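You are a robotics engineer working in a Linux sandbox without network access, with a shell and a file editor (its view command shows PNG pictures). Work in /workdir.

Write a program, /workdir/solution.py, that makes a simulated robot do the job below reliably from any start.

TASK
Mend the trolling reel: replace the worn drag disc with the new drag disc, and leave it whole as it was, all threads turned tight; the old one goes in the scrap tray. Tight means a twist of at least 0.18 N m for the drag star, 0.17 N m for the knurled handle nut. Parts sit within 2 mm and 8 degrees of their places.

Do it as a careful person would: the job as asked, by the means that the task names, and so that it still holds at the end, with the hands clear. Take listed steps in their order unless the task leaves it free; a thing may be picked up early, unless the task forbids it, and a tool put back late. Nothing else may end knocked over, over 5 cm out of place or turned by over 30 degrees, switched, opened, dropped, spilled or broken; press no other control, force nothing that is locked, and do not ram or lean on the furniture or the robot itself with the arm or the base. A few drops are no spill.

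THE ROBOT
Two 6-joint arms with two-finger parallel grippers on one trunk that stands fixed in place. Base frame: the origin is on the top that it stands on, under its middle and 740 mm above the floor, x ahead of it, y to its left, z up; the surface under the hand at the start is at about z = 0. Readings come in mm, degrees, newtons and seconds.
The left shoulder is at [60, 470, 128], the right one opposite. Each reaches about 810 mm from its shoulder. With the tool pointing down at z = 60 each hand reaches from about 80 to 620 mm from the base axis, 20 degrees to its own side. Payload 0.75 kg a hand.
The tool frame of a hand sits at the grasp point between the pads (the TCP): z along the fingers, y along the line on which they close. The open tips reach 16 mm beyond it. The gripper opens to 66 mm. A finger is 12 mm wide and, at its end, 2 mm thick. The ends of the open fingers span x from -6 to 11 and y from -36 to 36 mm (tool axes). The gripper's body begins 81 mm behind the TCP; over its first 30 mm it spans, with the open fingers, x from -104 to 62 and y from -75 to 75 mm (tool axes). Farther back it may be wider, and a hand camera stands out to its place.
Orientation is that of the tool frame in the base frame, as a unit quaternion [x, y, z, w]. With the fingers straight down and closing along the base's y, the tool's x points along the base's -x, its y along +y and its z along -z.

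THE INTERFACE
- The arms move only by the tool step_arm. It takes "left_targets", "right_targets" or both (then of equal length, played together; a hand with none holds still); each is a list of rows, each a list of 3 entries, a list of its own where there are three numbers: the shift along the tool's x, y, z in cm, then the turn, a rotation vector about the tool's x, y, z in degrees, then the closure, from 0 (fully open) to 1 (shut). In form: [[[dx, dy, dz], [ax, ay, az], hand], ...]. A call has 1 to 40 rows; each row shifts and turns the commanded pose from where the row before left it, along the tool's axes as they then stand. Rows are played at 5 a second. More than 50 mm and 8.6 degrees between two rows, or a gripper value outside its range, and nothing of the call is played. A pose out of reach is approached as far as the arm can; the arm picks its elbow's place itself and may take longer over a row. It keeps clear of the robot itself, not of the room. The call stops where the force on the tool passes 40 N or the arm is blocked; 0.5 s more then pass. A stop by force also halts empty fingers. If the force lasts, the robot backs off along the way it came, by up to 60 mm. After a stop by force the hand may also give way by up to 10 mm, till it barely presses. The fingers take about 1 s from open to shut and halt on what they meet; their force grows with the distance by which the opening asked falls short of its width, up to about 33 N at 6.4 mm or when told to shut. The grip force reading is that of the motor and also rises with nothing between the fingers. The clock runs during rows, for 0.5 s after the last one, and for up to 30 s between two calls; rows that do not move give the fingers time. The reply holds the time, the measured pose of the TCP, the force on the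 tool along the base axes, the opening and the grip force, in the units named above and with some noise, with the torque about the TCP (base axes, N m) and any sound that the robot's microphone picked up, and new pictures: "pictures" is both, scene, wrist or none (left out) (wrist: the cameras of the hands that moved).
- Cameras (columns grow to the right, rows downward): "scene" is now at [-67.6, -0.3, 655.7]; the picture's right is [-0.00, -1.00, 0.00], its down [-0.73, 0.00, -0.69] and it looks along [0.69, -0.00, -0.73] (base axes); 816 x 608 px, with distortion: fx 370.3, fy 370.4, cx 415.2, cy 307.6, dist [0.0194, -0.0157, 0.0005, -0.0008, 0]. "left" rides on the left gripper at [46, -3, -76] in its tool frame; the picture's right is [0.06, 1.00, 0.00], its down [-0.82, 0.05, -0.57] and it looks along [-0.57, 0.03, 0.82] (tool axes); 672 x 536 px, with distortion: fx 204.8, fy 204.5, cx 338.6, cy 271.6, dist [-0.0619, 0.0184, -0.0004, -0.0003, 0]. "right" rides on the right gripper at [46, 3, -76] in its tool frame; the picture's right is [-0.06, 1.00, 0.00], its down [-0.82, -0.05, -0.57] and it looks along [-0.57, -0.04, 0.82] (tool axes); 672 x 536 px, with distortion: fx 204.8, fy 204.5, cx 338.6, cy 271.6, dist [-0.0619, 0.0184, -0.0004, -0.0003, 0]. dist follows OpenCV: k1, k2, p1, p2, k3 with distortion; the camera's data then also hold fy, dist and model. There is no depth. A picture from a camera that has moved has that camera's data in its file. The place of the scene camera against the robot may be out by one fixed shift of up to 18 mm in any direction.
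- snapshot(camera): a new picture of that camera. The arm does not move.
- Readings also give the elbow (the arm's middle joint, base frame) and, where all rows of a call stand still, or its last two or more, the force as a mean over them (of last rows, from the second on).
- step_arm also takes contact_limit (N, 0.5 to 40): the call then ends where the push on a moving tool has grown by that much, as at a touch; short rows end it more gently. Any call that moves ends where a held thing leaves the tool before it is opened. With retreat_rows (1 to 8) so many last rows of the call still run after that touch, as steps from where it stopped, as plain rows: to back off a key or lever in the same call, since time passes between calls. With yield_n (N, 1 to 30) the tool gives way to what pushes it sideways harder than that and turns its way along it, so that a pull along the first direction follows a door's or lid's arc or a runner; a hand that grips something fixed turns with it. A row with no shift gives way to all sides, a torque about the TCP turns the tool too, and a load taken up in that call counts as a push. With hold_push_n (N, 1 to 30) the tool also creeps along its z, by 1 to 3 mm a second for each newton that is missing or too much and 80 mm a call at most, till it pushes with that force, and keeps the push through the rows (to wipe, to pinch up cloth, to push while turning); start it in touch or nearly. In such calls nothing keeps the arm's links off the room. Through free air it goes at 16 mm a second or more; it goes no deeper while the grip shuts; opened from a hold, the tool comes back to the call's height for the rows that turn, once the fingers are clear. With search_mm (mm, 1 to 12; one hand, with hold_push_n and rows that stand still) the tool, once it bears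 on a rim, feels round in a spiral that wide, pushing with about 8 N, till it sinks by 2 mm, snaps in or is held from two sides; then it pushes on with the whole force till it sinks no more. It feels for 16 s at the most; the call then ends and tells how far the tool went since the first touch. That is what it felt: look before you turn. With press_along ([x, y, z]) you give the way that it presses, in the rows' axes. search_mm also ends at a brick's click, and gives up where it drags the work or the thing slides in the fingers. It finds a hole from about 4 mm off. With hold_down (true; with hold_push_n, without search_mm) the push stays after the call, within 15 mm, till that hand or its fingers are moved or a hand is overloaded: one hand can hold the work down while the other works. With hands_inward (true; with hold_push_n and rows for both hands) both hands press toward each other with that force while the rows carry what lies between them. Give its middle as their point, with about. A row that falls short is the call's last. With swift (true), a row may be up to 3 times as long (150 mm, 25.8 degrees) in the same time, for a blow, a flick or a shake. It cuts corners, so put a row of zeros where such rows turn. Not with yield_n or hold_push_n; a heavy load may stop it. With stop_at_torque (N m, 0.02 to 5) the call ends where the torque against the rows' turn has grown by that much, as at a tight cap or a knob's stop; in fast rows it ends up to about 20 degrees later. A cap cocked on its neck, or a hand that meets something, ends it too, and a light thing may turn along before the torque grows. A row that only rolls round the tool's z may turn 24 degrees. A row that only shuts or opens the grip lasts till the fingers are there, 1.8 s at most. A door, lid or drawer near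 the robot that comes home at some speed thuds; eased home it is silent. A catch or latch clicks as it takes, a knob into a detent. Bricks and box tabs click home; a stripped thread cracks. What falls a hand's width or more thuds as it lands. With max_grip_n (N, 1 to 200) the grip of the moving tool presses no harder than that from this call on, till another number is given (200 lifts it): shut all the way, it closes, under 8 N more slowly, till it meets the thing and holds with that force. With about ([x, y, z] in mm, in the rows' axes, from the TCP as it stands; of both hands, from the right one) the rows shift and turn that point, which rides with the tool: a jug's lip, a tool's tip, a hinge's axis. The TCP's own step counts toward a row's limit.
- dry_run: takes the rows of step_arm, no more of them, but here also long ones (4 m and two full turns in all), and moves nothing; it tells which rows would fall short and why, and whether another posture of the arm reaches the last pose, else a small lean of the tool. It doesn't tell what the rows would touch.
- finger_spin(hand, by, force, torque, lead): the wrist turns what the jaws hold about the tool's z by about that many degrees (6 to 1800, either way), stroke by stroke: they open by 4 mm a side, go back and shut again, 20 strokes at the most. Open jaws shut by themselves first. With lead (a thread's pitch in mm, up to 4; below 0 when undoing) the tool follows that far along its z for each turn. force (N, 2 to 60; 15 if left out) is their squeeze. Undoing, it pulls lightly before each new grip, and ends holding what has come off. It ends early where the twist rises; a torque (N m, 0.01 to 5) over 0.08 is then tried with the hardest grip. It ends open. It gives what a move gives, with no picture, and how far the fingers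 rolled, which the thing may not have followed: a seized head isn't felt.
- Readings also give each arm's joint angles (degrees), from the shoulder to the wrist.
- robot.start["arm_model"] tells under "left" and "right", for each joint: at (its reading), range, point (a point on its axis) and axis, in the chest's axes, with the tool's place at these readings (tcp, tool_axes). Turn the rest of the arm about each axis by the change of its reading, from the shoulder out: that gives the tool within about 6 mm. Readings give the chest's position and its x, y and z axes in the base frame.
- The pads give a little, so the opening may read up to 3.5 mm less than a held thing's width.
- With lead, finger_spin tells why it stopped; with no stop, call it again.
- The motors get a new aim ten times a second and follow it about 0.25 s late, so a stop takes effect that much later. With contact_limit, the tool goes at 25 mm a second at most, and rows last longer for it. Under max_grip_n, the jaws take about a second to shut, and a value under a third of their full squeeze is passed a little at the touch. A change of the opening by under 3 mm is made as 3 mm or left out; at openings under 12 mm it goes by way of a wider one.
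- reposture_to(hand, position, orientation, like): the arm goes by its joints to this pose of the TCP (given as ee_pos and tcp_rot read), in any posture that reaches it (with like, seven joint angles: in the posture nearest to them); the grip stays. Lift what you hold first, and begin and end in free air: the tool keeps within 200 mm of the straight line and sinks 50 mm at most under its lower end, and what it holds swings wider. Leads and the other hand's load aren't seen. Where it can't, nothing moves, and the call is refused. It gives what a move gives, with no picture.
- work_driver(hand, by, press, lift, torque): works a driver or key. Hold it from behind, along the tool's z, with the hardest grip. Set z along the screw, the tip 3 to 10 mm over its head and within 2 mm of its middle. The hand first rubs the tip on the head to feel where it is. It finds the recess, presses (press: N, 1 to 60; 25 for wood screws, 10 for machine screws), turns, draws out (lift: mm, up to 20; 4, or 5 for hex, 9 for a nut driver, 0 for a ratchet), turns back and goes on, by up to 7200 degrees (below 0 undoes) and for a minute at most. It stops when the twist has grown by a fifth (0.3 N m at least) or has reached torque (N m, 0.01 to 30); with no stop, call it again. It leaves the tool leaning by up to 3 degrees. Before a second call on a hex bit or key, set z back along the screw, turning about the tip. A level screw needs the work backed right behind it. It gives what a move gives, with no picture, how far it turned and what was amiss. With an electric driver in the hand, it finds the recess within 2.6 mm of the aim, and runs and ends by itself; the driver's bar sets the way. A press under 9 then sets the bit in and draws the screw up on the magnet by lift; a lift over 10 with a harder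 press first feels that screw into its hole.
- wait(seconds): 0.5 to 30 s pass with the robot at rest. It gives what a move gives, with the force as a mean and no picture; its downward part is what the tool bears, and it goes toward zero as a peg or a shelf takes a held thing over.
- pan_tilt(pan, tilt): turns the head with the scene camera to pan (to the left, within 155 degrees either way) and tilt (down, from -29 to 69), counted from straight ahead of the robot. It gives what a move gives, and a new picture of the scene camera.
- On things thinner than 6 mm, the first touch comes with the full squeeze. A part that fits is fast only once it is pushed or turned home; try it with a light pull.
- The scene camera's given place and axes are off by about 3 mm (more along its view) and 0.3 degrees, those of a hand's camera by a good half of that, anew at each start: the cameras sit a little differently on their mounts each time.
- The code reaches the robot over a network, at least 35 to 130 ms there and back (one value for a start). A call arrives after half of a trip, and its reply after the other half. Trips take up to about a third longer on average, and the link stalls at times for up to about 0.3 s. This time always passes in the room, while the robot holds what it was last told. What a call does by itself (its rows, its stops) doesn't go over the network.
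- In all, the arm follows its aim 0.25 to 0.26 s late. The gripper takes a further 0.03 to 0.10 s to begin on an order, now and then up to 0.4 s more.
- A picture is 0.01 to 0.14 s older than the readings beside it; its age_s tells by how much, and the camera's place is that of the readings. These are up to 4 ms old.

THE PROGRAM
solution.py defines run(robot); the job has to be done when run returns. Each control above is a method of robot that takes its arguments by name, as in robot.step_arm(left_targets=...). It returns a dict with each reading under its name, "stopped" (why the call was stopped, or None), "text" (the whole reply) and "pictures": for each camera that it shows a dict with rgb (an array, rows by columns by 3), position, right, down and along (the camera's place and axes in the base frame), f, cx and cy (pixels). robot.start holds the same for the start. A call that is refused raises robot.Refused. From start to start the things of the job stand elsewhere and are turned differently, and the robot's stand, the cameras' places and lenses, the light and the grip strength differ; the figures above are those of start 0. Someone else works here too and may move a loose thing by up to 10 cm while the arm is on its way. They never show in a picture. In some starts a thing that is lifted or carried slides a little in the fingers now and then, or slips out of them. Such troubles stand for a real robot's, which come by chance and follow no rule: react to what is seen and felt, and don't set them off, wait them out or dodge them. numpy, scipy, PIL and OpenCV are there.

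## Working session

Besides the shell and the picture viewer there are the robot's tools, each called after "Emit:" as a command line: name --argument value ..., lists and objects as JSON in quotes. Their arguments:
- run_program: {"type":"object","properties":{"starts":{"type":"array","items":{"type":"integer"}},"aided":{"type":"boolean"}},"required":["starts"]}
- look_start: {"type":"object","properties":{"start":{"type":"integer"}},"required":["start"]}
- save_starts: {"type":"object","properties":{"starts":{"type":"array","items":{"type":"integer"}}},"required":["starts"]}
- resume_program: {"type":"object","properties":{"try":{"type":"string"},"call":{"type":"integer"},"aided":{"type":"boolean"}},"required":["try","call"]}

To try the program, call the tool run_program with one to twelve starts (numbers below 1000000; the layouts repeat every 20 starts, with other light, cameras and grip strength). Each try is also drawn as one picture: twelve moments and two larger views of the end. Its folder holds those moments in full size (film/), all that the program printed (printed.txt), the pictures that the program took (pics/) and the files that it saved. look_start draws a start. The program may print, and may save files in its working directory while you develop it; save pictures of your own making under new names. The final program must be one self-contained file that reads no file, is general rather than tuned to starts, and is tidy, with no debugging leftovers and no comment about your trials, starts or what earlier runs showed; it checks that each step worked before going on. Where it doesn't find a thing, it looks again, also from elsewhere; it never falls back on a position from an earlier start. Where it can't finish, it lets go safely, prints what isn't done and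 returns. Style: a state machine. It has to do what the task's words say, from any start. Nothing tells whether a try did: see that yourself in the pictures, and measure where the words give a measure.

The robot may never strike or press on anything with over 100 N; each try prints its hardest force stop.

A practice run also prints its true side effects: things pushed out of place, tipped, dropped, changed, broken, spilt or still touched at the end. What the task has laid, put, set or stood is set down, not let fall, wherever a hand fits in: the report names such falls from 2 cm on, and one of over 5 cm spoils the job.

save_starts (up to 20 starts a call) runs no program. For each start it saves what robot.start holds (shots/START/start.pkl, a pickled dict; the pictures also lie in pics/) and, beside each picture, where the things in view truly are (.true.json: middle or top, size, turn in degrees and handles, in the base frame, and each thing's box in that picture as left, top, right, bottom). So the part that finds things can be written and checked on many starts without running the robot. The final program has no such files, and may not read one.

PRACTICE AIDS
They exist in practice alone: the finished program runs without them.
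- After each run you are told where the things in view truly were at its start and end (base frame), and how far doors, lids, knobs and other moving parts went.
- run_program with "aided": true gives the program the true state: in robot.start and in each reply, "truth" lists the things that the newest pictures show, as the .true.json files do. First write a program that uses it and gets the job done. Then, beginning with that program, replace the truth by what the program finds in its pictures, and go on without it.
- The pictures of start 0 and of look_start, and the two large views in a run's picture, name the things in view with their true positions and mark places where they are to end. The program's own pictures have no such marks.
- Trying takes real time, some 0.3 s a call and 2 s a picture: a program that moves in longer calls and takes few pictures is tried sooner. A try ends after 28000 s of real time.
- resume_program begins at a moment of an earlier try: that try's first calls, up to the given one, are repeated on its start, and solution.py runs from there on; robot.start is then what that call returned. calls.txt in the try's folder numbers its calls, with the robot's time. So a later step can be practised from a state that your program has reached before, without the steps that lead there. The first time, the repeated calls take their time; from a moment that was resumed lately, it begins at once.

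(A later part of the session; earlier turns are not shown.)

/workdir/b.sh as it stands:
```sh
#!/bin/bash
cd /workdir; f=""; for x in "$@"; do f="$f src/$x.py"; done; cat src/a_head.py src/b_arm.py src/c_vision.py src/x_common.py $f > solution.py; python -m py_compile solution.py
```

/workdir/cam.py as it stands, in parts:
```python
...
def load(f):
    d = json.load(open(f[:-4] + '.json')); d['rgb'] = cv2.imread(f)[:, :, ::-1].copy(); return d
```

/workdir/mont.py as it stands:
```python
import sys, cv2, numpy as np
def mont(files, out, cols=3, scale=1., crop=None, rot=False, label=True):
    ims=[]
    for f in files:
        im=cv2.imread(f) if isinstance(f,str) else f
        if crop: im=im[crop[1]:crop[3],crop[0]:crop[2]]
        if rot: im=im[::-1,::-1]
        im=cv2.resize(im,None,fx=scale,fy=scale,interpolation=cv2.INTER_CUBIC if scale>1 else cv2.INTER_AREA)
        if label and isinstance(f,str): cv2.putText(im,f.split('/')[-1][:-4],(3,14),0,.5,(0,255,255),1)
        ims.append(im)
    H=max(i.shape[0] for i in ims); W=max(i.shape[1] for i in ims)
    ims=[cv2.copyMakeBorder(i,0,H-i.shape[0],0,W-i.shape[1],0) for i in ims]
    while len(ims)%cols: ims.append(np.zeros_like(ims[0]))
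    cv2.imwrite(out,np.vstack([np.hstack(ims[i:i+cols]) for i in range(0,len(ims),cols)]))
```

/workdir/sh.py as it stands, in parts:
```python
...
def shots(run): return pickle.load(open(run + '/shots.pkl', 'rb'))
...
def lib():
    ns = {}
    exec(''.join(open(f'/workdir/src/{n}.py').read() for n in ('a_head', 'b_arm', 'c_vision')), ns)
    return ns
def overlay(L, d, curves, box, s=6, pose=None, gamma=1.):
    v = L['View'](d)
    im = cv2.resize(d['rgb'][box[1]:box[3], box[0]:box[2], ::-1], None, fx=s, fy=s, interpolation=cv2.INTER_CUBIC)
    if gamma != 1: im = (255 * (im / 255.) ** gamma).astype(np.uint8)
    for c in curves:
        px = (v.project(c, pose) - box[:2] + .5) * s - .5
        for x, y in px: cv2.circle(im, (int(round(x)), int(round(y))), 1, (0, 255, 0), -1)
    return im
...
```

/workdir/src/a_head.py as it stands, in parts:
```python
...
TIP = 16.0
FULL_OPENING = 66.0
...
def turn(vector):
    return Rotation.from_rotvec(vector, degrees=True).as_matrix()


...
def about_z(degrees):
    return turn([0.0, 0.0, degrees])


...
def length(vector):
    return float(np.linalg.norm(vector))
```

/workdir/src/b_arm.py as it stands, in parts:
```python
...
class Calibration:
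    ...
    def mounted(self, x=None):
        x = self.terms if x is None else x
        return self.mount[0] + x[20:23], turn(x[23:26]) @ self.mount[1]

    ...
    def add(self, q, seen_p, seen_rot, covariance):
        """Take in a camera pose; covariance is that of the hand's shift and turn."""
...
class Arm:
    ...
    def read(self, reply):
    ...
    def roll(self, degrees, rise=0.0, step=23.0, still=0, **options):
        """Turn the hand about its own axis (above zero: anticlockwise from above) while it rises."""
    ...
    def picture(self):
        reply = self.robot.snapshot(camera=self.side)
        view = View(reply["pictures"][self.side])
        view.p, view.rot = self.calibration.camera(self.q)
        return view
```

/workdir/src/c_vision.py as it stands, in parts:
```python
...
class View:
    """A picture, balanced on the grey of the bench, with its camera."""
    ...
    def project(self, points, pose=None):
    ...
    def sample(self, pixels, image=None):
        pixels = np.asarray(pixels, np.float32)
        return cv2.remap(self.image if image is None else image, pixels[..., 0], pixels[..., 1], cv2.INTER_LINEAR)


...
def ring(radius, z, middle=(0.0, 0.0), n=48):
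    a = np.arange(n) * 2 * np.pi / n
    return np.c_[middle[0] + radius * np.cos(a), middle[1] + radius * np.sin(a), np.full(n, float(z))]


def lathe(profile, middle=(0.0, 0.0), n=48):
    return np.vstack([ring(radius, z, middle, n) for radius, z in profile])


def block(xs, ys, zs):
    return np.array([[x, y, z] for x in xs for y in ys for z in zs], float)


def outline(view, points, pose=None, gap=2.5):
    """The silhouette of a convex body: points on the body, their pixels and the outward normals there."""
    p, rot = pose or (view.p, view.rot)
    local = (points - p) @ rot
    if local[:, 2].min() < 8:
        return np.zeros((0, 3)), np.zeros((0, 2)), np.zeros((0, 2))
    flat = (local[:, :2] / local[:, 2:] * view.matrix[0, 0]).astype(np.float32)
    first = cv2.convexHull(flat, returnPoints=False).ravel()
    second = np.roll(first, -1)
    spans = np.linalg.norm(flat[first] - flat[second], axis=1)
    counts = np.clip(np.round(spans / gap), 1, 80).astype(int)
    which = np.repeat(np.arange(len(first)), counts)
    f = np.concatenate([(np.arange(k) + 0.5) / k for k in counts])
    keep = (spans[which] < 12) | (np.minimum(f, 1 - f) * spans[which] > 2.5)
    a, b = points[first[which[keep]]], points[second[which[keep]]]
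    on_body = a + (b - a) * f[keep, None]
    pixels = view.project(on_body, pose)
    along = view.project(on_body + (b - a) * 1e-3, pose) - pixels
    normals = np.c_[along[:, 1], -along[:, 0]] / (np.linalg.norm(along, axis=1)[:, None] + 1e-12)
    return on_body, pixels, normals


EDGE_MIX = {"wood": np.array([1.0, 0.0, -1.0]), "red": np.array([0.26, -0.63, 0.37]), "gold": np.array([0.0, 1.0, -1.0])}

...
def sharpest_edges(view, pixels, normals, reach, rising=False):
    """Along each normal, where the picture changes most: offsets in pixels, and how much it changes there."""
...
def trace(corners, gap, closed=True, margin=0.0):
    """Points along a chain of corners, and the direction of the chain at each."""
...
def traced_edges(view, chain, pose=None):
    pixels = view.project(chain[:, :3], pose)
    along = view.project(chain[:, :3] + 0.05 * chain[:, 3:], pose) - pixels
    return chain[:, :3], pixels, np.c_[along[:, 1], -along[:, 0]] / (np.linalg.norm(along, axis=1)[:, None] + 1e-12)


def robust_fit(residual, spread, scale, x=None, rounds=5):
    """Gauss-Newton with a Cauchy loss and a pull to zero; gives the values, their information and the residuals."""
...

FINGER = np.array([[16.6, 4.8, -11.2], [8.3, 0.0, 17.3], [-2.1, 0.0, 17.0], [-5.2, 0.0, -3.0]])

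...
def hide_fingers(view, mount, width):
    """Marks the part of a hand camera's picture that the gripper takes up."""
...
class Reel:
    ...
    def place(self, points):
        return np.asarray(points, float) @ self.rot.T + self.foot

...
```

```bash
cd /workdir && python - <<'E'
s=open('src/c_vision.py').read()
s=s.replace("FINGER = np.array([[16.6, 4.8, -11.2], [8.3, 0.0, 17.3], [-2.1, 0.0, 17.0], [-5.2, 0.0, -3.0]])","FINGER = np.array([[15.9, 4.8, -12.3], [8.1, 0.0, TIP], [-1.95, 0.0, TIP], [-5.5, 0.0, -4.1]])")
old=s[s.index("def outline(view"):s.index("EDGE_MIX")]
new='''def silhouette(view, points, pose=None, gap=2.5):
    """The outline of a convex body, as points on the body and the outline's direction at each."""
    p, rot = pose or (view.p, view.rot)
    local = (points - p) @ rot
    if local[:, 2].min() < 8:
        return np.zeros((0, 6))
    flat = (local[:, :2] / local[:, 2:] * view.matrix[0, 0]).astype(np.float32)
    first = cv2.convexHull(flat, returnPoints=False).ravel()
    second = np.roll(first, -1)
    spans = np.linalg.norm(flat[first] - flat[second], axis=1)
    counts = np.clip(np.round(spans / gap), 1, 80).astype(int)
    which = np.repeat(np.arange(len(first)), counts)
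    f = np.concatenate([(np.arange(k) + 0.5) / k for k in counts])
    keep = (spans[which] < 12) | (np.minimum(f, 1 - f) * spans[which] > 2.5)
    a, b = points[first[which[keep]]], points[second[which[keep]]]
    return np.hstack([a + (b - a) * f[keep, None], (b - a) / np.linalg.norm(b - a, axis=1)[:, None]])


def outline(view, points, pose=None, gap=2.5):
    return traced_edges(view, silhouette(view, points, pose, gap), pose)


'''
s=s.replace(old,new)
open('src/c_vision.py','w').write(s)
s=open('src/b_arm.py').read()
s=s.replace('''        view.p, view.rot = self.calibration.camera(self.q)
        return view''','''        view.p, view.rot = self.calibration.camera(self.q)
        hide_fingers(view, self.calibration.mounted(), self.width)
        return view''')
open('src/b_arm.py','w').write(s)
s=open('sh.py').read()
s=s.replace("'c_vision')","'c_vision', 'd_parts')")
open('sh.py','w').write(s)
E
sed -i 's#src/c_vision.py#src/c_vision.py src/d_parts.py#' b.sh
cat > src/d_parts.py <<'E'
# ---------------------------------------------------------------- the loose parts


def tints(c):
    r, g, b = c[..., 0], c[..., 1], c[..., 2]
    total, span = r + g + b + 1e-3, c.max(-1) - c.min(-1)
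    return {"red": (r > 0.46 * total) & (g - b < 0.25 * (r - b)),
            "yellow": (r - b > 0.14 * total) & (g - b > 0.55 * (r - b)),
            "orange": (r - b > 0.14 * total) & (g - b > 0.25 * (r - b)) & (g - b < 0.65 * (r - b)) & (total > 1.2),
            "blue": b - r > 0.1 * total,
            "dull": (total < 1.9) & (span < 0.12 * total + 0.03) & (b - r < 0.05 * total),
            "plain": (span < 0.14 * total + 0.03) & (total > 0.6)}


class Part:
    """A loose part, in its own frame: the origin is the middle of its underside.

    seat: height of that underside on the reel; tips: height of the fingertips above it in a grip;
    width: the gripper's reading on it; period: the turn after which it looks the same (0 if round).
    """

    def __init__(self, name, tint, seat, height, reach, width, tips, solids=(), rims=(), face=None, period=0):
        self.name, self.tint, self.seat, self.height, self.reach = name, tint, seat, height, reach
        self.width, self.tips, self.period = width, tips, period
        self.solids, self.rims, self.face = solids, list(rims), face
        self.opening = min(FULL_OPENING, width + 17)

    def chain(self, view, p, rot, gap=2.0):
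        """The edges that the view would show of the part at this pose, in the part's frame."""
        camera = rot.T @ (view.p - p), rot.T @ view.rot
        return np.vstack([silhouette(view, solid, camera, gap) for solid in self.solids] + self.rims), camera

    def fit(self, view, p, rot, spread, reaches=(3, 2, 1.5)):
        """Fits the edges, from a pose near by; gives the pose and the share of edges that were found."""
        pivot, x = p + rot[:, 2] * self.height / 2, np.zeros(6)

        def pose(x):
            return pivot + x[:3] + turn(x[3:]) @ (p - pivot), turn(x[3:]) @ rot

        for reach in reaches:
            chain, camera = self.chain(view, *pose(x))
            points, pixels, normals = traced_edges(view, chain, camera)
            shown = view.sample(pixels[None], view.free)[0] > 0.99 if len(pixels) else np.zeros(0, bool)
            if shown.sum() < max(12, 0.35 * len(pixels)):
                return p, rot, 0.0
            points, pixels, normals = points[shown], pixels[shown], normals[shown]
            offsets, change = sharpest_edges(view, pixels, normals, reach)
            edges, weight = pixels + normals * offsets[:, None], np.clip(change / 0.04, 0, 1)

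            def residual(x):
                at, axes = pose(x)
                return ((view.project(points @ axes.T + at) - edges) * normals).sum(1) * weight

            x, _, errors = robust_fit(residual, spread, reach / 3, x)
        return *pose(x), float(((abs(errors) < 0.7 * weight) & (change > 0.02)).mean())

    def tint_share(self, view, p, rot):
        pixels = view.project(self.face @ rot.T + p)[None]
        shown = view.sample(pixels, view.free)[0] > 0.99
        colour = view.sample(pixels)[0][shown]
        return float((tints(colour)[self.tint] | (colour.min(1) > 1.3) * (self.tint == "yellow")).mean()) if shown.any() else 0.0

    def candidates(self, view, middle, radius, yaws):
        """Upright poses within the radius where the picture's edges run as the part's would, the best first."""
        level, found = middle[2] + self.face[0, 2], []
        steps = np.arange(-(radius + 19) // 50 + 1, (radius + 24) // 50 + 1) * 50.0
        for tile in (middle + [dx, dy, 0] for dx in steps for dy in steps if np.hypot(dx, dy) < radius + 30):
            if (tile - view.p) @ view.rot[:, 2] < 0.4 * length(tile - view.p):
                continue
            gap = max(0.5, 0.8 * length(tile - view.p) / view.matrix[0, 0])
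            half, span = int((self.reach + self.height) / gap) + 2, int(min(radius, 26) / gap) + 1
            axis = np.arange(-half - span, half + span + 1) * gap
            grid = np.stack([*np.meshgrid(tile[0] + axis, tile[1] + axis), np.full((len(axis),) * 2, level)], -1)
            pixels = view.project(grid)
            free = (view.sample(pixels, view.free) > 0.99).astype(np.float32)
            if free.mean() < 0.2:
                continue
            field = edge_field(view.sample(pixels)) * free[..., None]
            best = (0.0,)
            for yaw in yaws:
                rot = about_z(yaw)
                chain = self.chain(view, tile, rot)[0]
                ends = [(chain[:, :3] + k * chain[:, 3:]) @ rot.T + tile - view.p for k in (0, 0.05)]
                flat, ahead = (view.p[:2] + e[:, :2] * (level - view.p[2]) / e[:, 2:] - tile[:2] for e in ends)
                twice = 2 * np.arctan2(*(ahead - flat).T[::-1])
                cells = np.clip(np.round(flat / gap).astype(int) + half, 0, 2 * half)
                stamp = np.zeros((2 * half + 1, 2 * half + 1, 3), np.float32)
                np.add.at(stamp, (cells[:, 1], cells[:, 0]), np.c_[-np.cos(twice), -np.sin(twice), np.ones(len(twice))])
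                count = cv2.matchTemplate(free, stamp[..., 2].copy(), cv2.TM_CCORR)
                score = cv2.matchTemplate(field, stamp[..., :2].copy(), cv2.TM_CCORR) / np.maximum(count, 0.6 * len(twice) + 1)
                _, value, _, cell = cv2.minMaxLoc(score)
                if value > best[0]:
                    best = value, tile + np.r_[(np.array(cell) - span) * gap, 0], rot
            if best[0] > 0.2:
                found.append(best)
        return sorted(found, key=lambda entry: -entry[0])


def edge_field(patch):
    """Per pixel, the doubled angle of the colour gradient, as a vector of length up to one."""
    patch = cv2.GaussianBlur(np.sqrt(np.minimum(patch, 1.6) + 0.05), (0, 0), 0.8)
    gx, gy = (cv2.Sobel(patch, cv2.CV_32F, i, 1 - i, scale=1 / 8) for i in (1, 0))
    xx, yy, xy = ((a * b).mean(-1) for a, b in ((gx, gx), (gy, gy), (gx, gy)))
    return np.stack([xx - yy, 2 * xy], -1) / (xx + yy + 0.015 ** 2)[..., None]


def round_part(name, tint, seat, profiles, hole, width, tips, face):
    height = profiles[-1][-1][1]
    rims = [trace(ring(hole, height, n=28), 2.0)] if hole else []
    return Part(name, tint, seat, height, profiles[0][0][0], width, tips,
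                [lathe(profile, n=40) for profile in profiles], rims, ring(*face, n=24))


STAR_ARM = [(9.6, -5.5), (25.6, -3.6), (28.3, 0.0), (25.6, 3.6)]
STAR_RIM = [about_z(60 * k) @ [x, y, 9.0] for k in range(6) for x, y in STAR_ARM]
CRANK_RIMS = [trace([(x0, y, 6.0), (x1, y, 6.0)], 2.0, False) for x0, x1 in ((-40, -15), (15, 40)) for y in (-6.4, 6.4)]
CRANK_RIMS += [trace([(-x, -y, 7.0), (x, -y, 7.0), (x, y, 7.0), (-x, y, 7.0)], 1.0, margin=1.0) for x, y in ((11, 9.2), (4.2, 3.5))]
CRANK_KNOBS = [lathe([(3.0, 7.0), (8.3, 25.0), (7.0, 30.0)], (x, 0.0), 20) for x in (-51.5, 51.5)]

NUT = round_part("handle nut", "yellow", 152.0, [[(12.3, 0.0), (12.3, 12.0), (9.5, 16.0)]], 0, 23.5, 2.5, (7.0, 16.0))
CRANK = Part("crank", "plain", 145.0, 30.0, 60.0, 17.8, 0.8, CRANK_KNOBS, CRANK_RIMS,
             block((-35, -25, -8, 8, 25, 35), (-3.0, 3.0), (7.0,)), 180)
STAR = Part("drag star", "plain", 134.0, 9.0, 28.5, 39.0, 0.8, (),
            [trace(STAR_RIM, 1.5, margin=0.7), trace(ring(5.4, 9.0, n=20), 2.0)], ring(15.0, 9.0, n=6), 60)
SPACER = round_part("spacer sleeve", "plain", 122.0, [[(9.0, 0.0), (9.0, 12.0)]], 5.5, 16.8, 1.0, (7.2, 12.0))
SPRING = round_part("spring stack", "blue", 114.0, [[(12.0, 0.0), (12.0, 8.0)]], 5.5, 22.8, 0.5, (8.7, 8.0))
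COVER = round_part("gear cover", "red", 88.0, [[(27.0, 0.0), (27.0, 20.0), (25.0, 22.0)]], 9.7, 52.8, 6.0, (17.0, 22.0))
PLATE = round_part("pressure plate", "plain", 102.0, [[(18.7, 0.0), (18.7, 4.0)], [(9.0, 4.0), (9.0, 12.0)]],
                   5.5, 16.8, 5.0, (14.0, 4.0))
WORN = round_part("worn disc", "dull", 96.0, [[(18.8, 0.0), (18.8, 6.0)]], 5.3, 36.5, 0.8, (12.0, 6.0))
NEW = round_part("new disc", "orange", 96.0, [[(18.8, 0.0), (18.8, 6.0)]], 5.3, 36.5, 0.0, (12.0, 6.0))
E
cat > an8.py <<'E'
from sh import *
import time
L=lib(); View=L['View']; np.set_printoptions(precision=1,suppress=True,linewidth=200)
POS=dict(NUT=(256,359,0),CRANK=(397,396,0),STAR=(318,368,0),SPACER=(219,340,0),SPRING=(198,390,0),COVER=(262,426,0),PLATE=(169,294,0),WORN=(326,443,0),NEW=(262,64,16))
S=shots('runs/009_start0')
for i in (16,17,18,19,20,23,27,28,29,31):
    d=S[i]; v=View(d); L['hide_fingers'](v,d['mount'],d['width'])
    print('--',d['tag'],d['hand'][0])
    for k,p in POS.items():
        P=L[k]; p=np.array(p,float); px=v.project(p)
        if not(20<px[0]<650 and 20<px[1]<500) or v.sample(px[None,None],v.free)[0,0]<.5: continue
        t=time.time()
        c=P.candidates(v,p+[40,-30,0],110,np.arange(0,P.period or 1,5))
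        out=[]
        for val,q,R in c[:4]:
            q,R,sh=P.fit(v,q,R,[10,10,1.5,.5,.5,8 if P.period else .01]); ti=P.tint_share(v,q,R)
            out.append('%s%.2f/%.2f/%.1f'%('*' if np.linalg.norm(q-p)<14 else '',val,sh,ti)+(str(q-p) if np.linalg.norm(q-p)<14 and '*' not in ''.join(out) else ''))
        print(k,'%.1fs'%(time.time()-t),*out)
E
python an8.py
```

```text
-- v0 [252.8 382.  119. ]
NUT 0.1s *0.88/1.00/1.0[2.7 1.9 2. ] 0.83/1.00/0.0 0.54/0.24/0.0 0.52/0.25/0.3
CRANK 4.0s *0.53/0.66/1.0[2.4 1.2 0.6] 0.30/0.58/1.0 0.29/0.55/1.0 0.25/0.19/0.9
STAR 0.7s *0.59/0.77/1.0[2.3 0.9 2.6] 0.23/0.46/0.3 0.23/0.40/1.0 *0.20/0.46/1.0
SPACER 0.1s *0.97/0.89/1.0[ 1.8  1.1 -2.7] 0.77/0.86/1.0 0.52/0.58/0.0 0.47/0.46/0.0
SPRING 0.1s *0.86/1.00/1.0[1.7 1.6 1.6] 0.58/0.41/0.0 0.52/0.51/0.0 0.49/0.51/0.0
COVER 0.2s *0.91/0.97/1.0[2.1 2.6 0.5] *0.30/0.28/1.0 0.28/0.43/0.6 0.25/0.26/0.0
PLATE 0.1s *0.80/0.83/1.0[ 1.2  1.9 -0.8] 0.47/0.40/1.0 0.31/0.41/1.0 0.31/0.31/0.6
WORN 0.1s *0.75/0.88/1.0[3.3 2.1 1.1] 0.30/0.30/0.1 0.30/0.48/0.3 0.29/0.49/0.3
-- v1 [251.1 380.6  58.8]
NUT 0.2s 0.79/1.00/0.0 *0.75/0.94/1.0[2.7 2.  2.1] 0.66/0.50/0.0 0.62/0.29/0.2
CRANK 4.7s *0.49/0.59/1.0[3.1 1.4 1.5] 0.39/0.34/0.7 0.33/0.48/1.0 0.32/0.37/0.8
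STAR 0.9s *0.80/0.76/1.0[1.  0.9 3.2] *0.21/0.39/1.0
SPACER 0.1s *0.96/0.90/1.0[ 1.9  1.2 -1.6] 0.68/0.63/1.0 0.40/0.35/0.0 0.38/0.35/1.0
SPRING 0.1s *0.85/0.99/1.0[1.8 1.6 1.3] 0.52/0.45/0.0 0.51/0.42/0.0 0.44/0.53/0.0
COVER 0.3s *0.76/0.93/1.0[2.  2.5 1.2] *0.47/0.28/1.0 0.45/0.55/1.0 0.30/0.21/0.0
PLATE 0.2s *0.70/0.88/1.0[ 1.8  2.5 -0.5] 0.43/0.30/1.0 0.27/0.29/0.5 0.22/0.30/1.0
WORN 0.1s *0.78/0.94/1.0[4.1 2.6 0.8] 0.42/0.59/0.0 0.35/0.51/0.0 0.24/0.32/0.5
-- v2 [329.3 398.9  99.5]
CRANK 5.6s *0.64/0.85/1.0[2.9 2.1 3.4] 0.34/0.26/1.0 0.29/0.00/1.0 0.26/0.32/1.0
STAR 0.9s *0.62/0.79/1.0[3.4 3.  3.3] 0.28/0.48/0.3 0.26/0.50/0.3 0.24/0.25/0.5
SPRING 0.1s *0.90/0.93/1.0[ 0.9  1.7 -2.5] 0.48/0.46/0.0 0.43/0.72/0.0 0.32/0.39/0.0
COVER 0.2s *0.92/0.95/1.0[2.7 2.9 0.1] *0.38/0.25/1.0 *0.30/0.27/1.0 0.25/0.27/0.0
WORN 0.1s *0.85/0.96/1.0[3.  2.1 3.1] 0.39/0.39/0.0 0.29/0.29/0.1 0.25/0.32/0.1
NEW 0.1s 0.36/0.64/0.0 0.36/0.64/0.0 0.32/0.58/0.0 0.31/0.57/0.3
-- v3 [301.3 371.  204.5]
NUT 0.1s *0.89/0.74/0.8[ 1.7  1.3 -0.8] 0.77/0.66/0.0 *0.57/0.40/0.6 0.54/0.40/0.0
CRANK 3.7s *0.62/0.78/1.0[ 3.1  0.9 -0.8] 0.34/0.43/1.0 0.32/0.48/0.9 0.31/0.34/1.0
STAR 0.6s *0.68/0.82/1.0[2.1 1.5 2.2] 0.26/0.37/0.3 0.25/0.37/0.3 0.23/0.47/1.0
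SPACER 0.1s *0.80/0.86/1.0[ 0.6  1.1 -1.1] 0.71/0.51/0.0 0.64/0.53/0.5 0.63/0.57/1.0
SPRING 0.1s *0.82/0.93/1.0[ 1.1  1.4 -0.7] 0.68/0.60/0.0 0.59/0.60/0.0 0.57/0.27/0.0
COVER 0.1s *0.97/1.00/1.0[ 1.1  2.3 -1.1] *0.39/0.34/1.0 0.33/0.27/0.0 0.29/0.23/0.0
WORN 0.1s *0.75/0.93/1.0[2.2 1.4 2.8] 0.43/0.38/0.2 0.39/0.30/0.0 0.36/0.40/0.2
NEW 0.1s *0.71/0.76/1.0[ 0.2 -1.4 -1. ] *0.58/0.76/1.0 0.36/0.43/0.0 0.34/0.47/0.2
-- v4 [301.1 340.5 139.9]
NUT 0.1s *0.93/1.00/1.0[2.  2.4 0.4] 0.59/0.49/0.0 0.57/0.48/0.0 0.53/0.31/0.0
STAR 0.8s *0.52/0.78/1.0[ 3.3  1.7 -0.5] 0.25/0.29/0.5 0.23/0.29/0.8 0.21/0.26/0.8
SPACER 0.1s *0.81/0.93/1.0[ 0.5  2.4 -2.8] 0.75/0.76/1.0 0.59/0.61/0.1 0.51/0.33/1.0
COVER 0.2s *0.94/0.97/1.0[ 1.9  3.1 -0.2] *0.43/0.35/1.0 0.28/0.36/0.0 0.28/0.30/0.0
PLATE 0.1s *0.78/0.86/1.0[ 0.   2.  -2.4] 0.50/0.39/1.0 0.43/0.40/0.5 0.32/0.38/1.0
WORN 0.1s *0.80/0.94/1.0[2.5 2.1 1.1] 0.40/0.37/0.1 0.38/0.64/1.0 0.37/0.30/0.2
-- v7 [201.8 303.  202.4]
NUT 0.1s 0.95/0.59/0.0 *0.89/0.98/1.0[ 2.9  1.9 -1.2] 0.60/0.52/0.0 0.57/0.50/0.7
CRANK 2.8s *0.51/0.66/1.0[1.5 1.1 1.2] *0.33/0.66/1.0 0.31/0.52/0.3 0.31/0.46/1.0
STAR 0.5s *0.51/0.74/1.0[1.9 0.5 0.2] 0.25/0.66/0.2 0.23/0.52/0.5 0.23/0.52/0.2
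SPACER 0.1s *0.91/0.83/1.0[ 1.3  1.4 -2.2] 0.64/0.47/0.8 0.47/0.77/1.0 0.43/0.50/1.0
SPRING 0.1s *0.81/0.91/1.0[ 1.   1.3 -1.4] 0.55/0.39/0.0 0.51/0.44/0.0 0.45/0.61/0.0
COVER 0.1s *0.92/0.98/1.0[ 1.9  2.7 -2. ] *0.56/0.98/1.0 0.33/0.00/0.6 0.24/0.49/0.0
PLATE 0.1s *0.69/0.87/1.0[-0.   0.8  6.1] 0.63/0.54/1.0 0.61/0.54/1.0 0.35/0.40/0.5
NEW 0.0s *0.84/0.97/1.0[ 0.8 -1.4 -0.7] *0.75/0.97/1.0 0.30/0.00/0.0 0.22/0.32/0.9
-- v11 [259.4  64.  213.1]
NUT 0.1s *0.89/0.73/0.8[ 1.2  4.1 -2. ] 0.78/0.54/0.6 0.72/0.74/0.0 0.65/0.44/0.0
STAR 0.3s *0.50/0.84/1.0[ 2.   1.6 -1.2] *0.31/0.84/1.0 0.26/0.34/0.7 0.25/0.31/0.8
SPACER 0.1s 0.72/0.58/1.0 0.71/0.37/0.6 *0.68/0.76/1.0[ 0.2  1.5 -1.9] 0.53/0.51/0.2
SPRING 0.1s *0.84/0.76/1.0[ 0.2  0.8 -1.3] *0.83/0.76/1.0 0.70/0.32/0.0 0.70/0.37/0.0
COVER 0.1s *0.97/1.00/1.0[ 0.3  5.1 -3.5] *0.92/1.00/1.0 0.48/0.55/0.0 0.41/0.31/0.0
PLATE 0.1s *0.76/0.74/1.0[ 0.6 -0.8  0.3] *0.68/0.74/1.0 0.56/0.34/0.8 0.50/0.29/0.4
WORN 0.0s *0.88/0.86/1.0[ 0.6  3.5 -2. ] 0.50/0.27/0.0 *0.42/0.86/1.0 0.39/0.29/0.0
NEW 0.1s *0.83/0.91/1.0[ 0.2 -0.2  1.2] *0.52/0.91/1.0 0.37/0.67/0.0 0.28/0.48/0.0
-- v12 [262.   64.2 127.8]
NUT 0.1s *0.90/0.78/1.0[ 0.8  2.3 -1. ] *0.85/0.56/1.0 0.53/0.41/0.7 0.44/0.38/0.0
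NEW 0.1s *0.87/1.00/1.0[ 0.7 -0.6 -0.4] *0.45/1.00/1.0 0.30/0.00/0.0 0.27/0.33/1.0
-- v13 [259.5  63.3  65.6]
NEW 0.1s *0.87/0.99/1.0[ 0.4 -0.5 -0.5] *0.30/0.23/1.0 0.29/0.24/1.0
-- v15 [261.3  29.6 132.9]
NEW 0.1s *0.87/0.98/1.0[ 1.2 -0.2  0.5] *0.46/0.41/1.0 0.30/0.19/1.0 0.29/0.27/0.0
```

```bash
cd /workdir && sed -i 's|steps = np.arange(-(radius + 19) // 50 + 1, (radius + 24) // 50 + 1) \* 50.0|steps = np.arange(-np.ceil((radius - 26) / 50), (radius + 24) / 50) * 50.0|' src/d_parts.py && cat > an9.py <<'E'
from sh import *
L=lib(); View=L['View']; np.set_printoptions(precision=1,suppress=True,linewidth=200)
B=dict(nut=('NUT',19),crank=('CRANK',17),star=('STAR',17),spacer=('SPACER',17),spring=('SPRING',17.5),cover=('COVER',23),plate=('PLATE',21.5),worn=('WORN',17))
ims=[]
for run in ('runs/007_start0','runs/008_start0','runs/009_start0'):
  for d in shots(run):
    w=d['tag'].split()
    if len(w)<2 or w[1] not in('shut','up','up0','over'): continue
    k,below=B[w[0]]; P=L[k]; v=View(d); v.p,v.rot=d['mount']; v.p=v.p+[-.55,.3,1.3]
    L['hide_fingers'](v,(v.p,v.rot),d['width'])
    D=L['DOWN']; v.p,v.rot=D@v.p,D@v.rot
    c=P.candidates(v,np.array([-2,0,-below]),12,np.arange(-15,16,5) if P.period else [0])
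    if not c: print(d['tag'],'none'); continue
    val,q,R=c[0]
    q1,R1,sh1=P.fit(v,q,R,[5,5,1,.5,.5,8 if P.period else .01])
    q2,R2,sh2=P.fit(v,q,R,[5,5,5,1,6,8 if P.period else .01])
    print('%-12s %.2f'%(d['tag'],val),q1+[0,0,below],'%.2f'%sh1,'| free',q2+[0,0,below],L['angles'](R2),'%.2f'%sh2,'%.1f'%P.tint_share(v,q2,R2))
    if w[1]=='up0':
        ch=P.chain(v,q2,R2)[0][:,:3]@R2.T+q2; ch=ch[v.sample(v.project(ch)[None],v.free)[0]>.99]
        ims.append(overlay(L,d,[ch],(280,185,400,305),3.2,(v.p,v.rot),.7))
mont(ims,'v/a.png',4)
E
python an9.py
```

```text
nut shut     0.63 [-0.5  0.4  0.2] 0.78 | free [-1.3  0.3  1.4] [-0.  -2.2  0. ] 0.69 1.0
nut up       0.47 [ 0.2  0.5 -0.8] 0.88 | free [ 0.4  0.7 -1.8] [-0.1  3.5  0. ] 0.77 1.0
nut up0      0.49 [-0.1  0.3  0.3] 0.86 | free [-0.2  0.3  0.5] [-0.1 -0.1 -0. ] 0.84 1.0
nut over     0.76 [ 0.2  0.4 -0.3] 1.00 | free [ 0.2  0.4 -0.1] [ 0.1 -1.2  0. ] 1.00 1.0
crank shut   0.60 [-0.2  0.6 -0.2] 0.60 | free [-0.2  0.7 -0.2] [ 1.9  1.  -0.1] 0.63 1.0
crank up     0.62 [-0.2  0.5  0.1] 0.63 | free [-0.3  0.6  0.2] [1.2 1.4 0.1] 0.62 1.0
crank up0    0.60 [-0.2  0.2  0.1] 0.58 | free [-0.2  0.3  0.1] [-0.   1.3  0.3] 0.58 1.0
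crank over   0.59 [-0.1  0.2 -0.1] 0.61 | free [-0.1  0.2 -0.1] [-0.2  0.8 -0.1] 0.61 1.0
star shut    0.71 [-2.6  0.3 -1.1] 0.83 | free [-3.4  0.2 -0.1] [-0.   2.9 -0.3] 0.90 0.5
star up      0.68 [-3.2  0.1 -2.9] 0.84 | free [-3.8  0.1 -2.2] [-1.   3.4 -0.5] 0.90 0.8
star up0     0.56 [-3.   0.3 -2.9] 0.76 | free [-3.2  0.4 -2.9] [0.7 2.2 0.1] 0.77 0.8
star over    0.64 [-2.9  0.3 -3.1] 0.79 | free [-3.   0.3 -3.1] [-0.1  1.7 -0.1] 0.78 0.8
spacer shut  0.64 [ 1.3  0.4 -1.1] 0.78 | free [ 1.4  0.4 -1.5] [-0.2  1.   0. ] 0.78 0.6
spacer up    0.80 [ 1.7  0.4 -2. ] 0.94 | free [ 1.8  0.4 -2.6] [-0.   2.2  0. ] 0.98 1.0
spacer up0   0.83 [ 1.6  0.4 -2. ] 0.96 | free [ 1.7  0.4 -2.6] [ 0.1  2.3 -0. ] 0.98 1.0
spacer over  0.68 [ 1.9  0.4 -2.2] 0.94 | free [ 2.1  0.4 -2.6] [-0.1  0.4  0. ] 0.96 1.0
spring shut  0.55 [ 0.1  0.2 -0.1] 0.79 | free [-0.1  0.2  0. ] [-0.1  3.  -0. ] 0.80 0.7
spring up    0.72 [ 0.2  0.3 -0.3] 0.92 | free [ 0.2  0.3 -0.2] [0.  0.7 0. ] 0.92 1.0
spring up0   0.75 [ 0.1  0.3 -0.2] 0.89 | free [-0.2  0.3  0.1] [-0.1  2.   0. ] 0.89 1.0
spring over  0.88 [ 0.9  0.3 -1.4] 0.97 | free [ 1.   0.3 -1.6] [ 0.1 -0.9  0. ] 0.97 1.0
cover shut   0.51 [ 1.1  0.2 -1. ] 0.82 | free [ 1.1  0.3 -1. ] [ 0.2 -0.2  0. ] 0.81 0.9
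cover up     0.79 [ 1.1  0.3 -1.9] 0.88 | free [ 1.1  0.3 -1.9] [ 0.3 -0.4  0. ] 0.90 1.0
cover up0    0.76 [ 1.1  0.3 -2.1] 0.85 | free [ 1.1  0.3 -2.1] [ 0.2 -0.4  0. ] 0.86 1.0
cover over   0.87 [ 1.4  0.3 -2.2] 0.88 | free [ 1.4  0.3 -2.3] [ 0.1 -0.8 -0. ] 0.89 1.0
plate shut   0.40 [ 1.5  0.3 -1.5] 0.61 | free [ 1.4  0.3 -1.6] [-0.3  2.5  0. ] 0.63 0.7
plate up     0.56 [0.6 0.3 0.8] 0.72 | free [0.4 0.2 1. ] [-0.3  2.1  0. ] 0.79 1.0
plate up0    0.54 [0.5 0.2 1. ] 0.77 | free [0.4 0.2 1.1] [-0.7  1.9  0. ] 0.80 1.0
plate over   0.72 [ 1.9  0.4 -1.2] 0.70 | free [ 2.   0.5 -1.3] [ 0.4  0.1 -0. ] 0.70 1.0
worn shut    0.50 [ 0.6  0.3 -1. ] 0.81 | free [ 0.6  0.3 -1. ] [ 0.1  0.5 -0. ] 0.79 0.8
worn up      0.76 [ 0.3  0.3 -0.9] 0.91 | free [ 0.2  0.3 -0.6] [-0.5  1.5 -0. ] 0.94 1.0
worn up0     0.79 [ 0.3  0.3 -0.8] 0.90 | free [ 0.1  0.3 -0.2] [-0.7  2.3  0. ] 0.93 1.0
worn over    0.86 [ 0.9  0.3 -1.5] 0.94 | free [ 0.9  0.3 -1.6] [-0.1 -0.4 -0. ] 0.93 1.0
```

View /workdir/v/a.png

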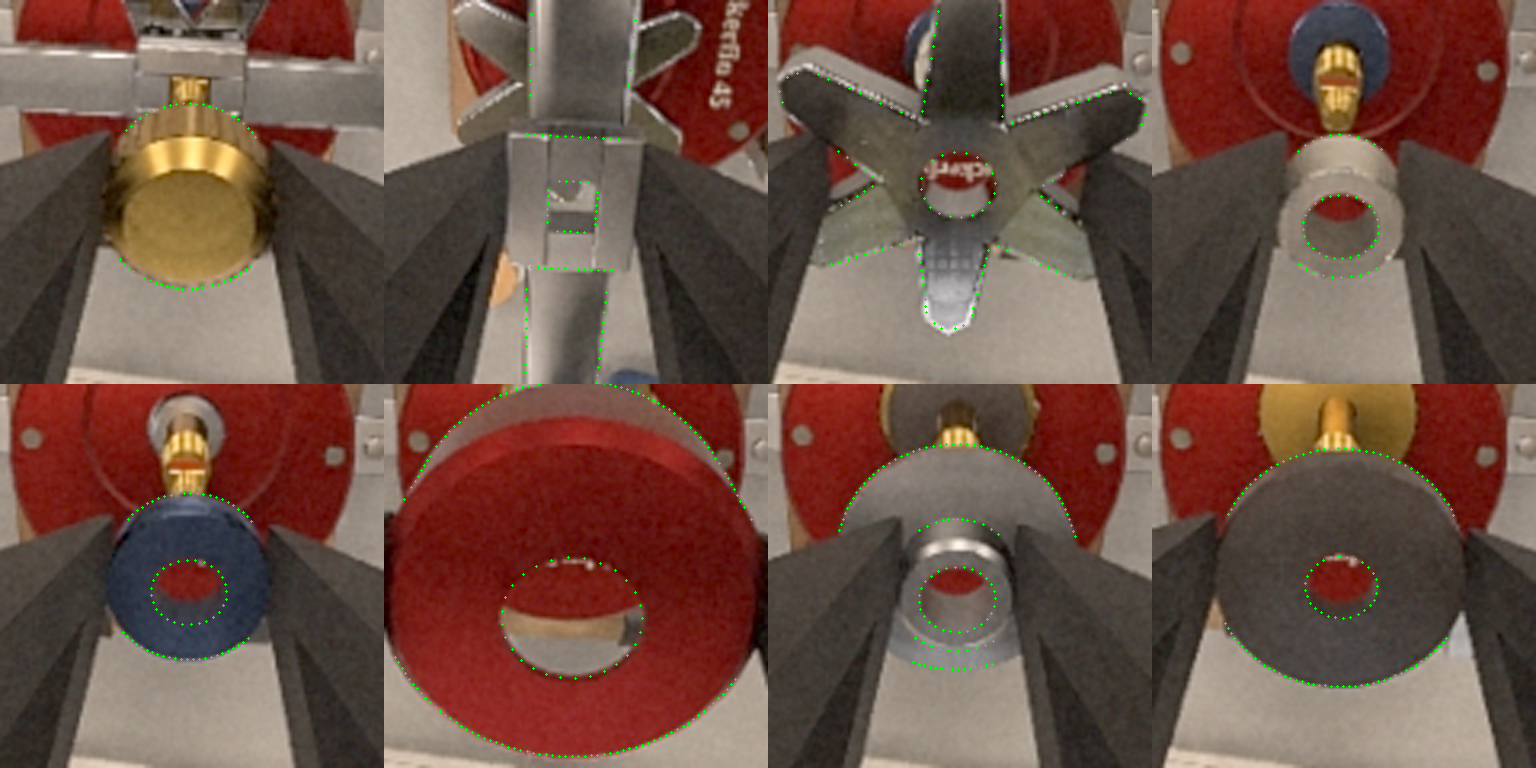

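```bash
cd /workdir && cat > an10.py <<'E'
from sh import *
from scipy.optimize import least_squares
L=lib(); View=L['View']; np.set_printoptions(precision=2,suppress=True,linewidth=200)
st=pickle.load(open('shots/0/start.pkl','rb'))
chain=L['Chain'](st,'left'); v=View(st['pictures']['left']); R=L['Rotation'].from_quat(st['left_tcp_rot']).as_matrix(); p=np.array(st['left_ee_pos'])
mount=(R.T@(v.p-p),R.T@v.rot); sh=L['camera_shift'](v,mount,66.); print(sh)
cal=L['Calibration'](chain,mount); cal.prior[20:23]=sh; cal.spread[20:23]=.3; cal.terms=cal.prior.copy()
S=shots('runs/007_start0')+shots('runs/008_start0')+shots('runs/009_start0')
for d in S:
    if d['fit'] is not None and 'over' not in d['tag']: cal.add(d['q'],*d['fit'])
reel=L['Reel']((300,200),0.)
D=[]
for d in S:
    if not(d['tag'][0] in 'cv' and d['tag'][1].isdigit() or any(k in d['tag'] for k in('over','hover','end','near'))): continue
    v=View(d); v.p,v.rot=cal.camera(d['q']); L['hide_fingers'](v,cal.mounted(),d['width']); D.append((d,v))
def model(m): return L['block']((m[0],121),(-m[1],m[1]),(0,m[2])), L['lathe']([(m[3],88),(m[4],m[5]),(m[4],m[6])],(m[7],0),72)
m=np.array([-48,70,9.8,49.8,52,85,79,19.2]); x=cal.terms.copy()
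for it in range(3):
    obs=[]; B=model(m)
    for d,v in D:
        pose=cal.camera(d['q']); o=[]
        for kind,body in zip(('wood','red'),B):
            pts,px,n=L['outline'](v,reel.place(body),pose)
            if len(pts)==0: o.append(None); continue
            off,good=L['colour_edges'](v,px,n,kind,5 if it==0 else 3); good&=v.sample(px[None],v.free)[0]>.99
            loc=pts-reel.foot
            if kind=='wood': good&=loc[:,0]<75
            rad=loc[:,:2]-[m[7],0]; rad/=np.linalg.norm(rad,axis=1)[:,None]; to=pose[0]-pts; inc=np.degrees(np.arcsin((rad*to[:,:2]).sum(1)/np.linalg.norm(to,axis=1)))
            o.append((loc[good],(px+n*off[:,None])[good],n[good],inc[good]))
        obs.append(o)
    m0=m.copy()
    def moved(loc,kind,m):
        l=loc.copy()
        if kind==0:
            l[:,0]=m[0]+(l[:,0]-m0[0])*(121-m[0])/(121-m0[0]); l[:,1]*=m[1]/m0[1]; l[:,2]*=m[2]/m0[2]
        else:
            z=np.interp(l[:,2],[m0[6],m0[5],88],[m[6],m[5],88]); k=np.interp(l[:,2],[m0[5],88],[m[4]/m0[4],m[3]/m0[3]])
            l=np.c_[m[7]+(l[:,0]-m0[7])*k,l[:,1]*k,z]
        return l+reel.foot
    def res(y,full=False):
        cal.terms=y[:26]; cal.weights*=0; out=[]; inc=[]
        for (d,v),o in zip(D,obs):
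            pose=cal.camera(d['q'])
            for k in (0,1):
                if o[k] is None: continue
                r=((v.project(moved(o[k][0],k,y[26:]),pose)-o[k][1])*o[k][2]).sum(1)
                if full: inc.append((k,d['tag'],o[k][3],r,o[k][0]))
                if k: r=r*~((o[k][3]>0)&(o[k][3]<30))
                out.append(r)
        if full: return inc
        return np.concatenate(out+[(y[:26]-cal.prior)/cal.spread*2])
    r=least_squares(res,np.r_[x,m],loss='soft_l1',f_scale=.4,max_nfev=6); x,m=r.x[:26],r.x[26:]; print(m,np.median(abs(r.fun)))
F=res(r.x,True); I=np.concatenate([f[2] for f in F if f[0]]); E=np.concatenate([f[3] for f in F if f[0]])
for a in range(-60,65,5):
    s=(I>=a)&(I<a+5)
    if s.sum()>10: print(a,s.sum(),np.percentile(E[s],[20,50,80]))
print(x)
E
python an10.py
```

```text
[-0.51 -0.48  1.04]
[-48.4   70.52   9.9   50.57  52.34  84.76  74.71  19.69] 0.1910883377254219
[-48.46  70.44   9.49  50.08  52.3   84.19  75.3   19.77] 0.17113320342099514
[ 8.28 70.69  9.43 50.22 52.45 84.24 75.33 76.96] 0.15967259795838523
-55 31 [0.15 0.28 0.48]
-50 75 [-0.04  0.19  0.34]
-45 131 [-0.24  0.03  0.27]
-40 126 [-0.14  0.06  0.29]
-35 268 [-0.22 -0.02  0.19]
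-30 336 [-0.37 -0.05  0.21]
-25 270 [-0.25 -0.    0.25]
-20 359 [-0.22  0.1   0.38]
-15 441 [-0.33 -0.    0.35]
-10 610 [-0.23  0.04  0.28]
-5 569 [-0.31 -0.02  0.3 ]
0 737 [0.4  1.08 1.83]
5 186 [1.92 2.9  3.27]
10 98 [1.72 2.48 3.22]
15 101 [0.   2.3  3.21]
20 123 [-0.97 -0.28  0.46]
25 131 [-1.31 -0.59 -0.03]
30 86 [-0.55 -0.15  0.06]
35 67 [-0.51 -0.11  0.14]
40 73 [-0.16  0.03  0.35]
[-0.08 -0.05  0.02 50.15  2.56  1.01 -0.05  1.28 -1.99 -0.41 -0.15 -2.49  0.09  0.12  0.88 -0.04  0.68 -0.02  0.04  0.01  0.58 -0.87  0.84 -0.16  0.04  0.03]
```

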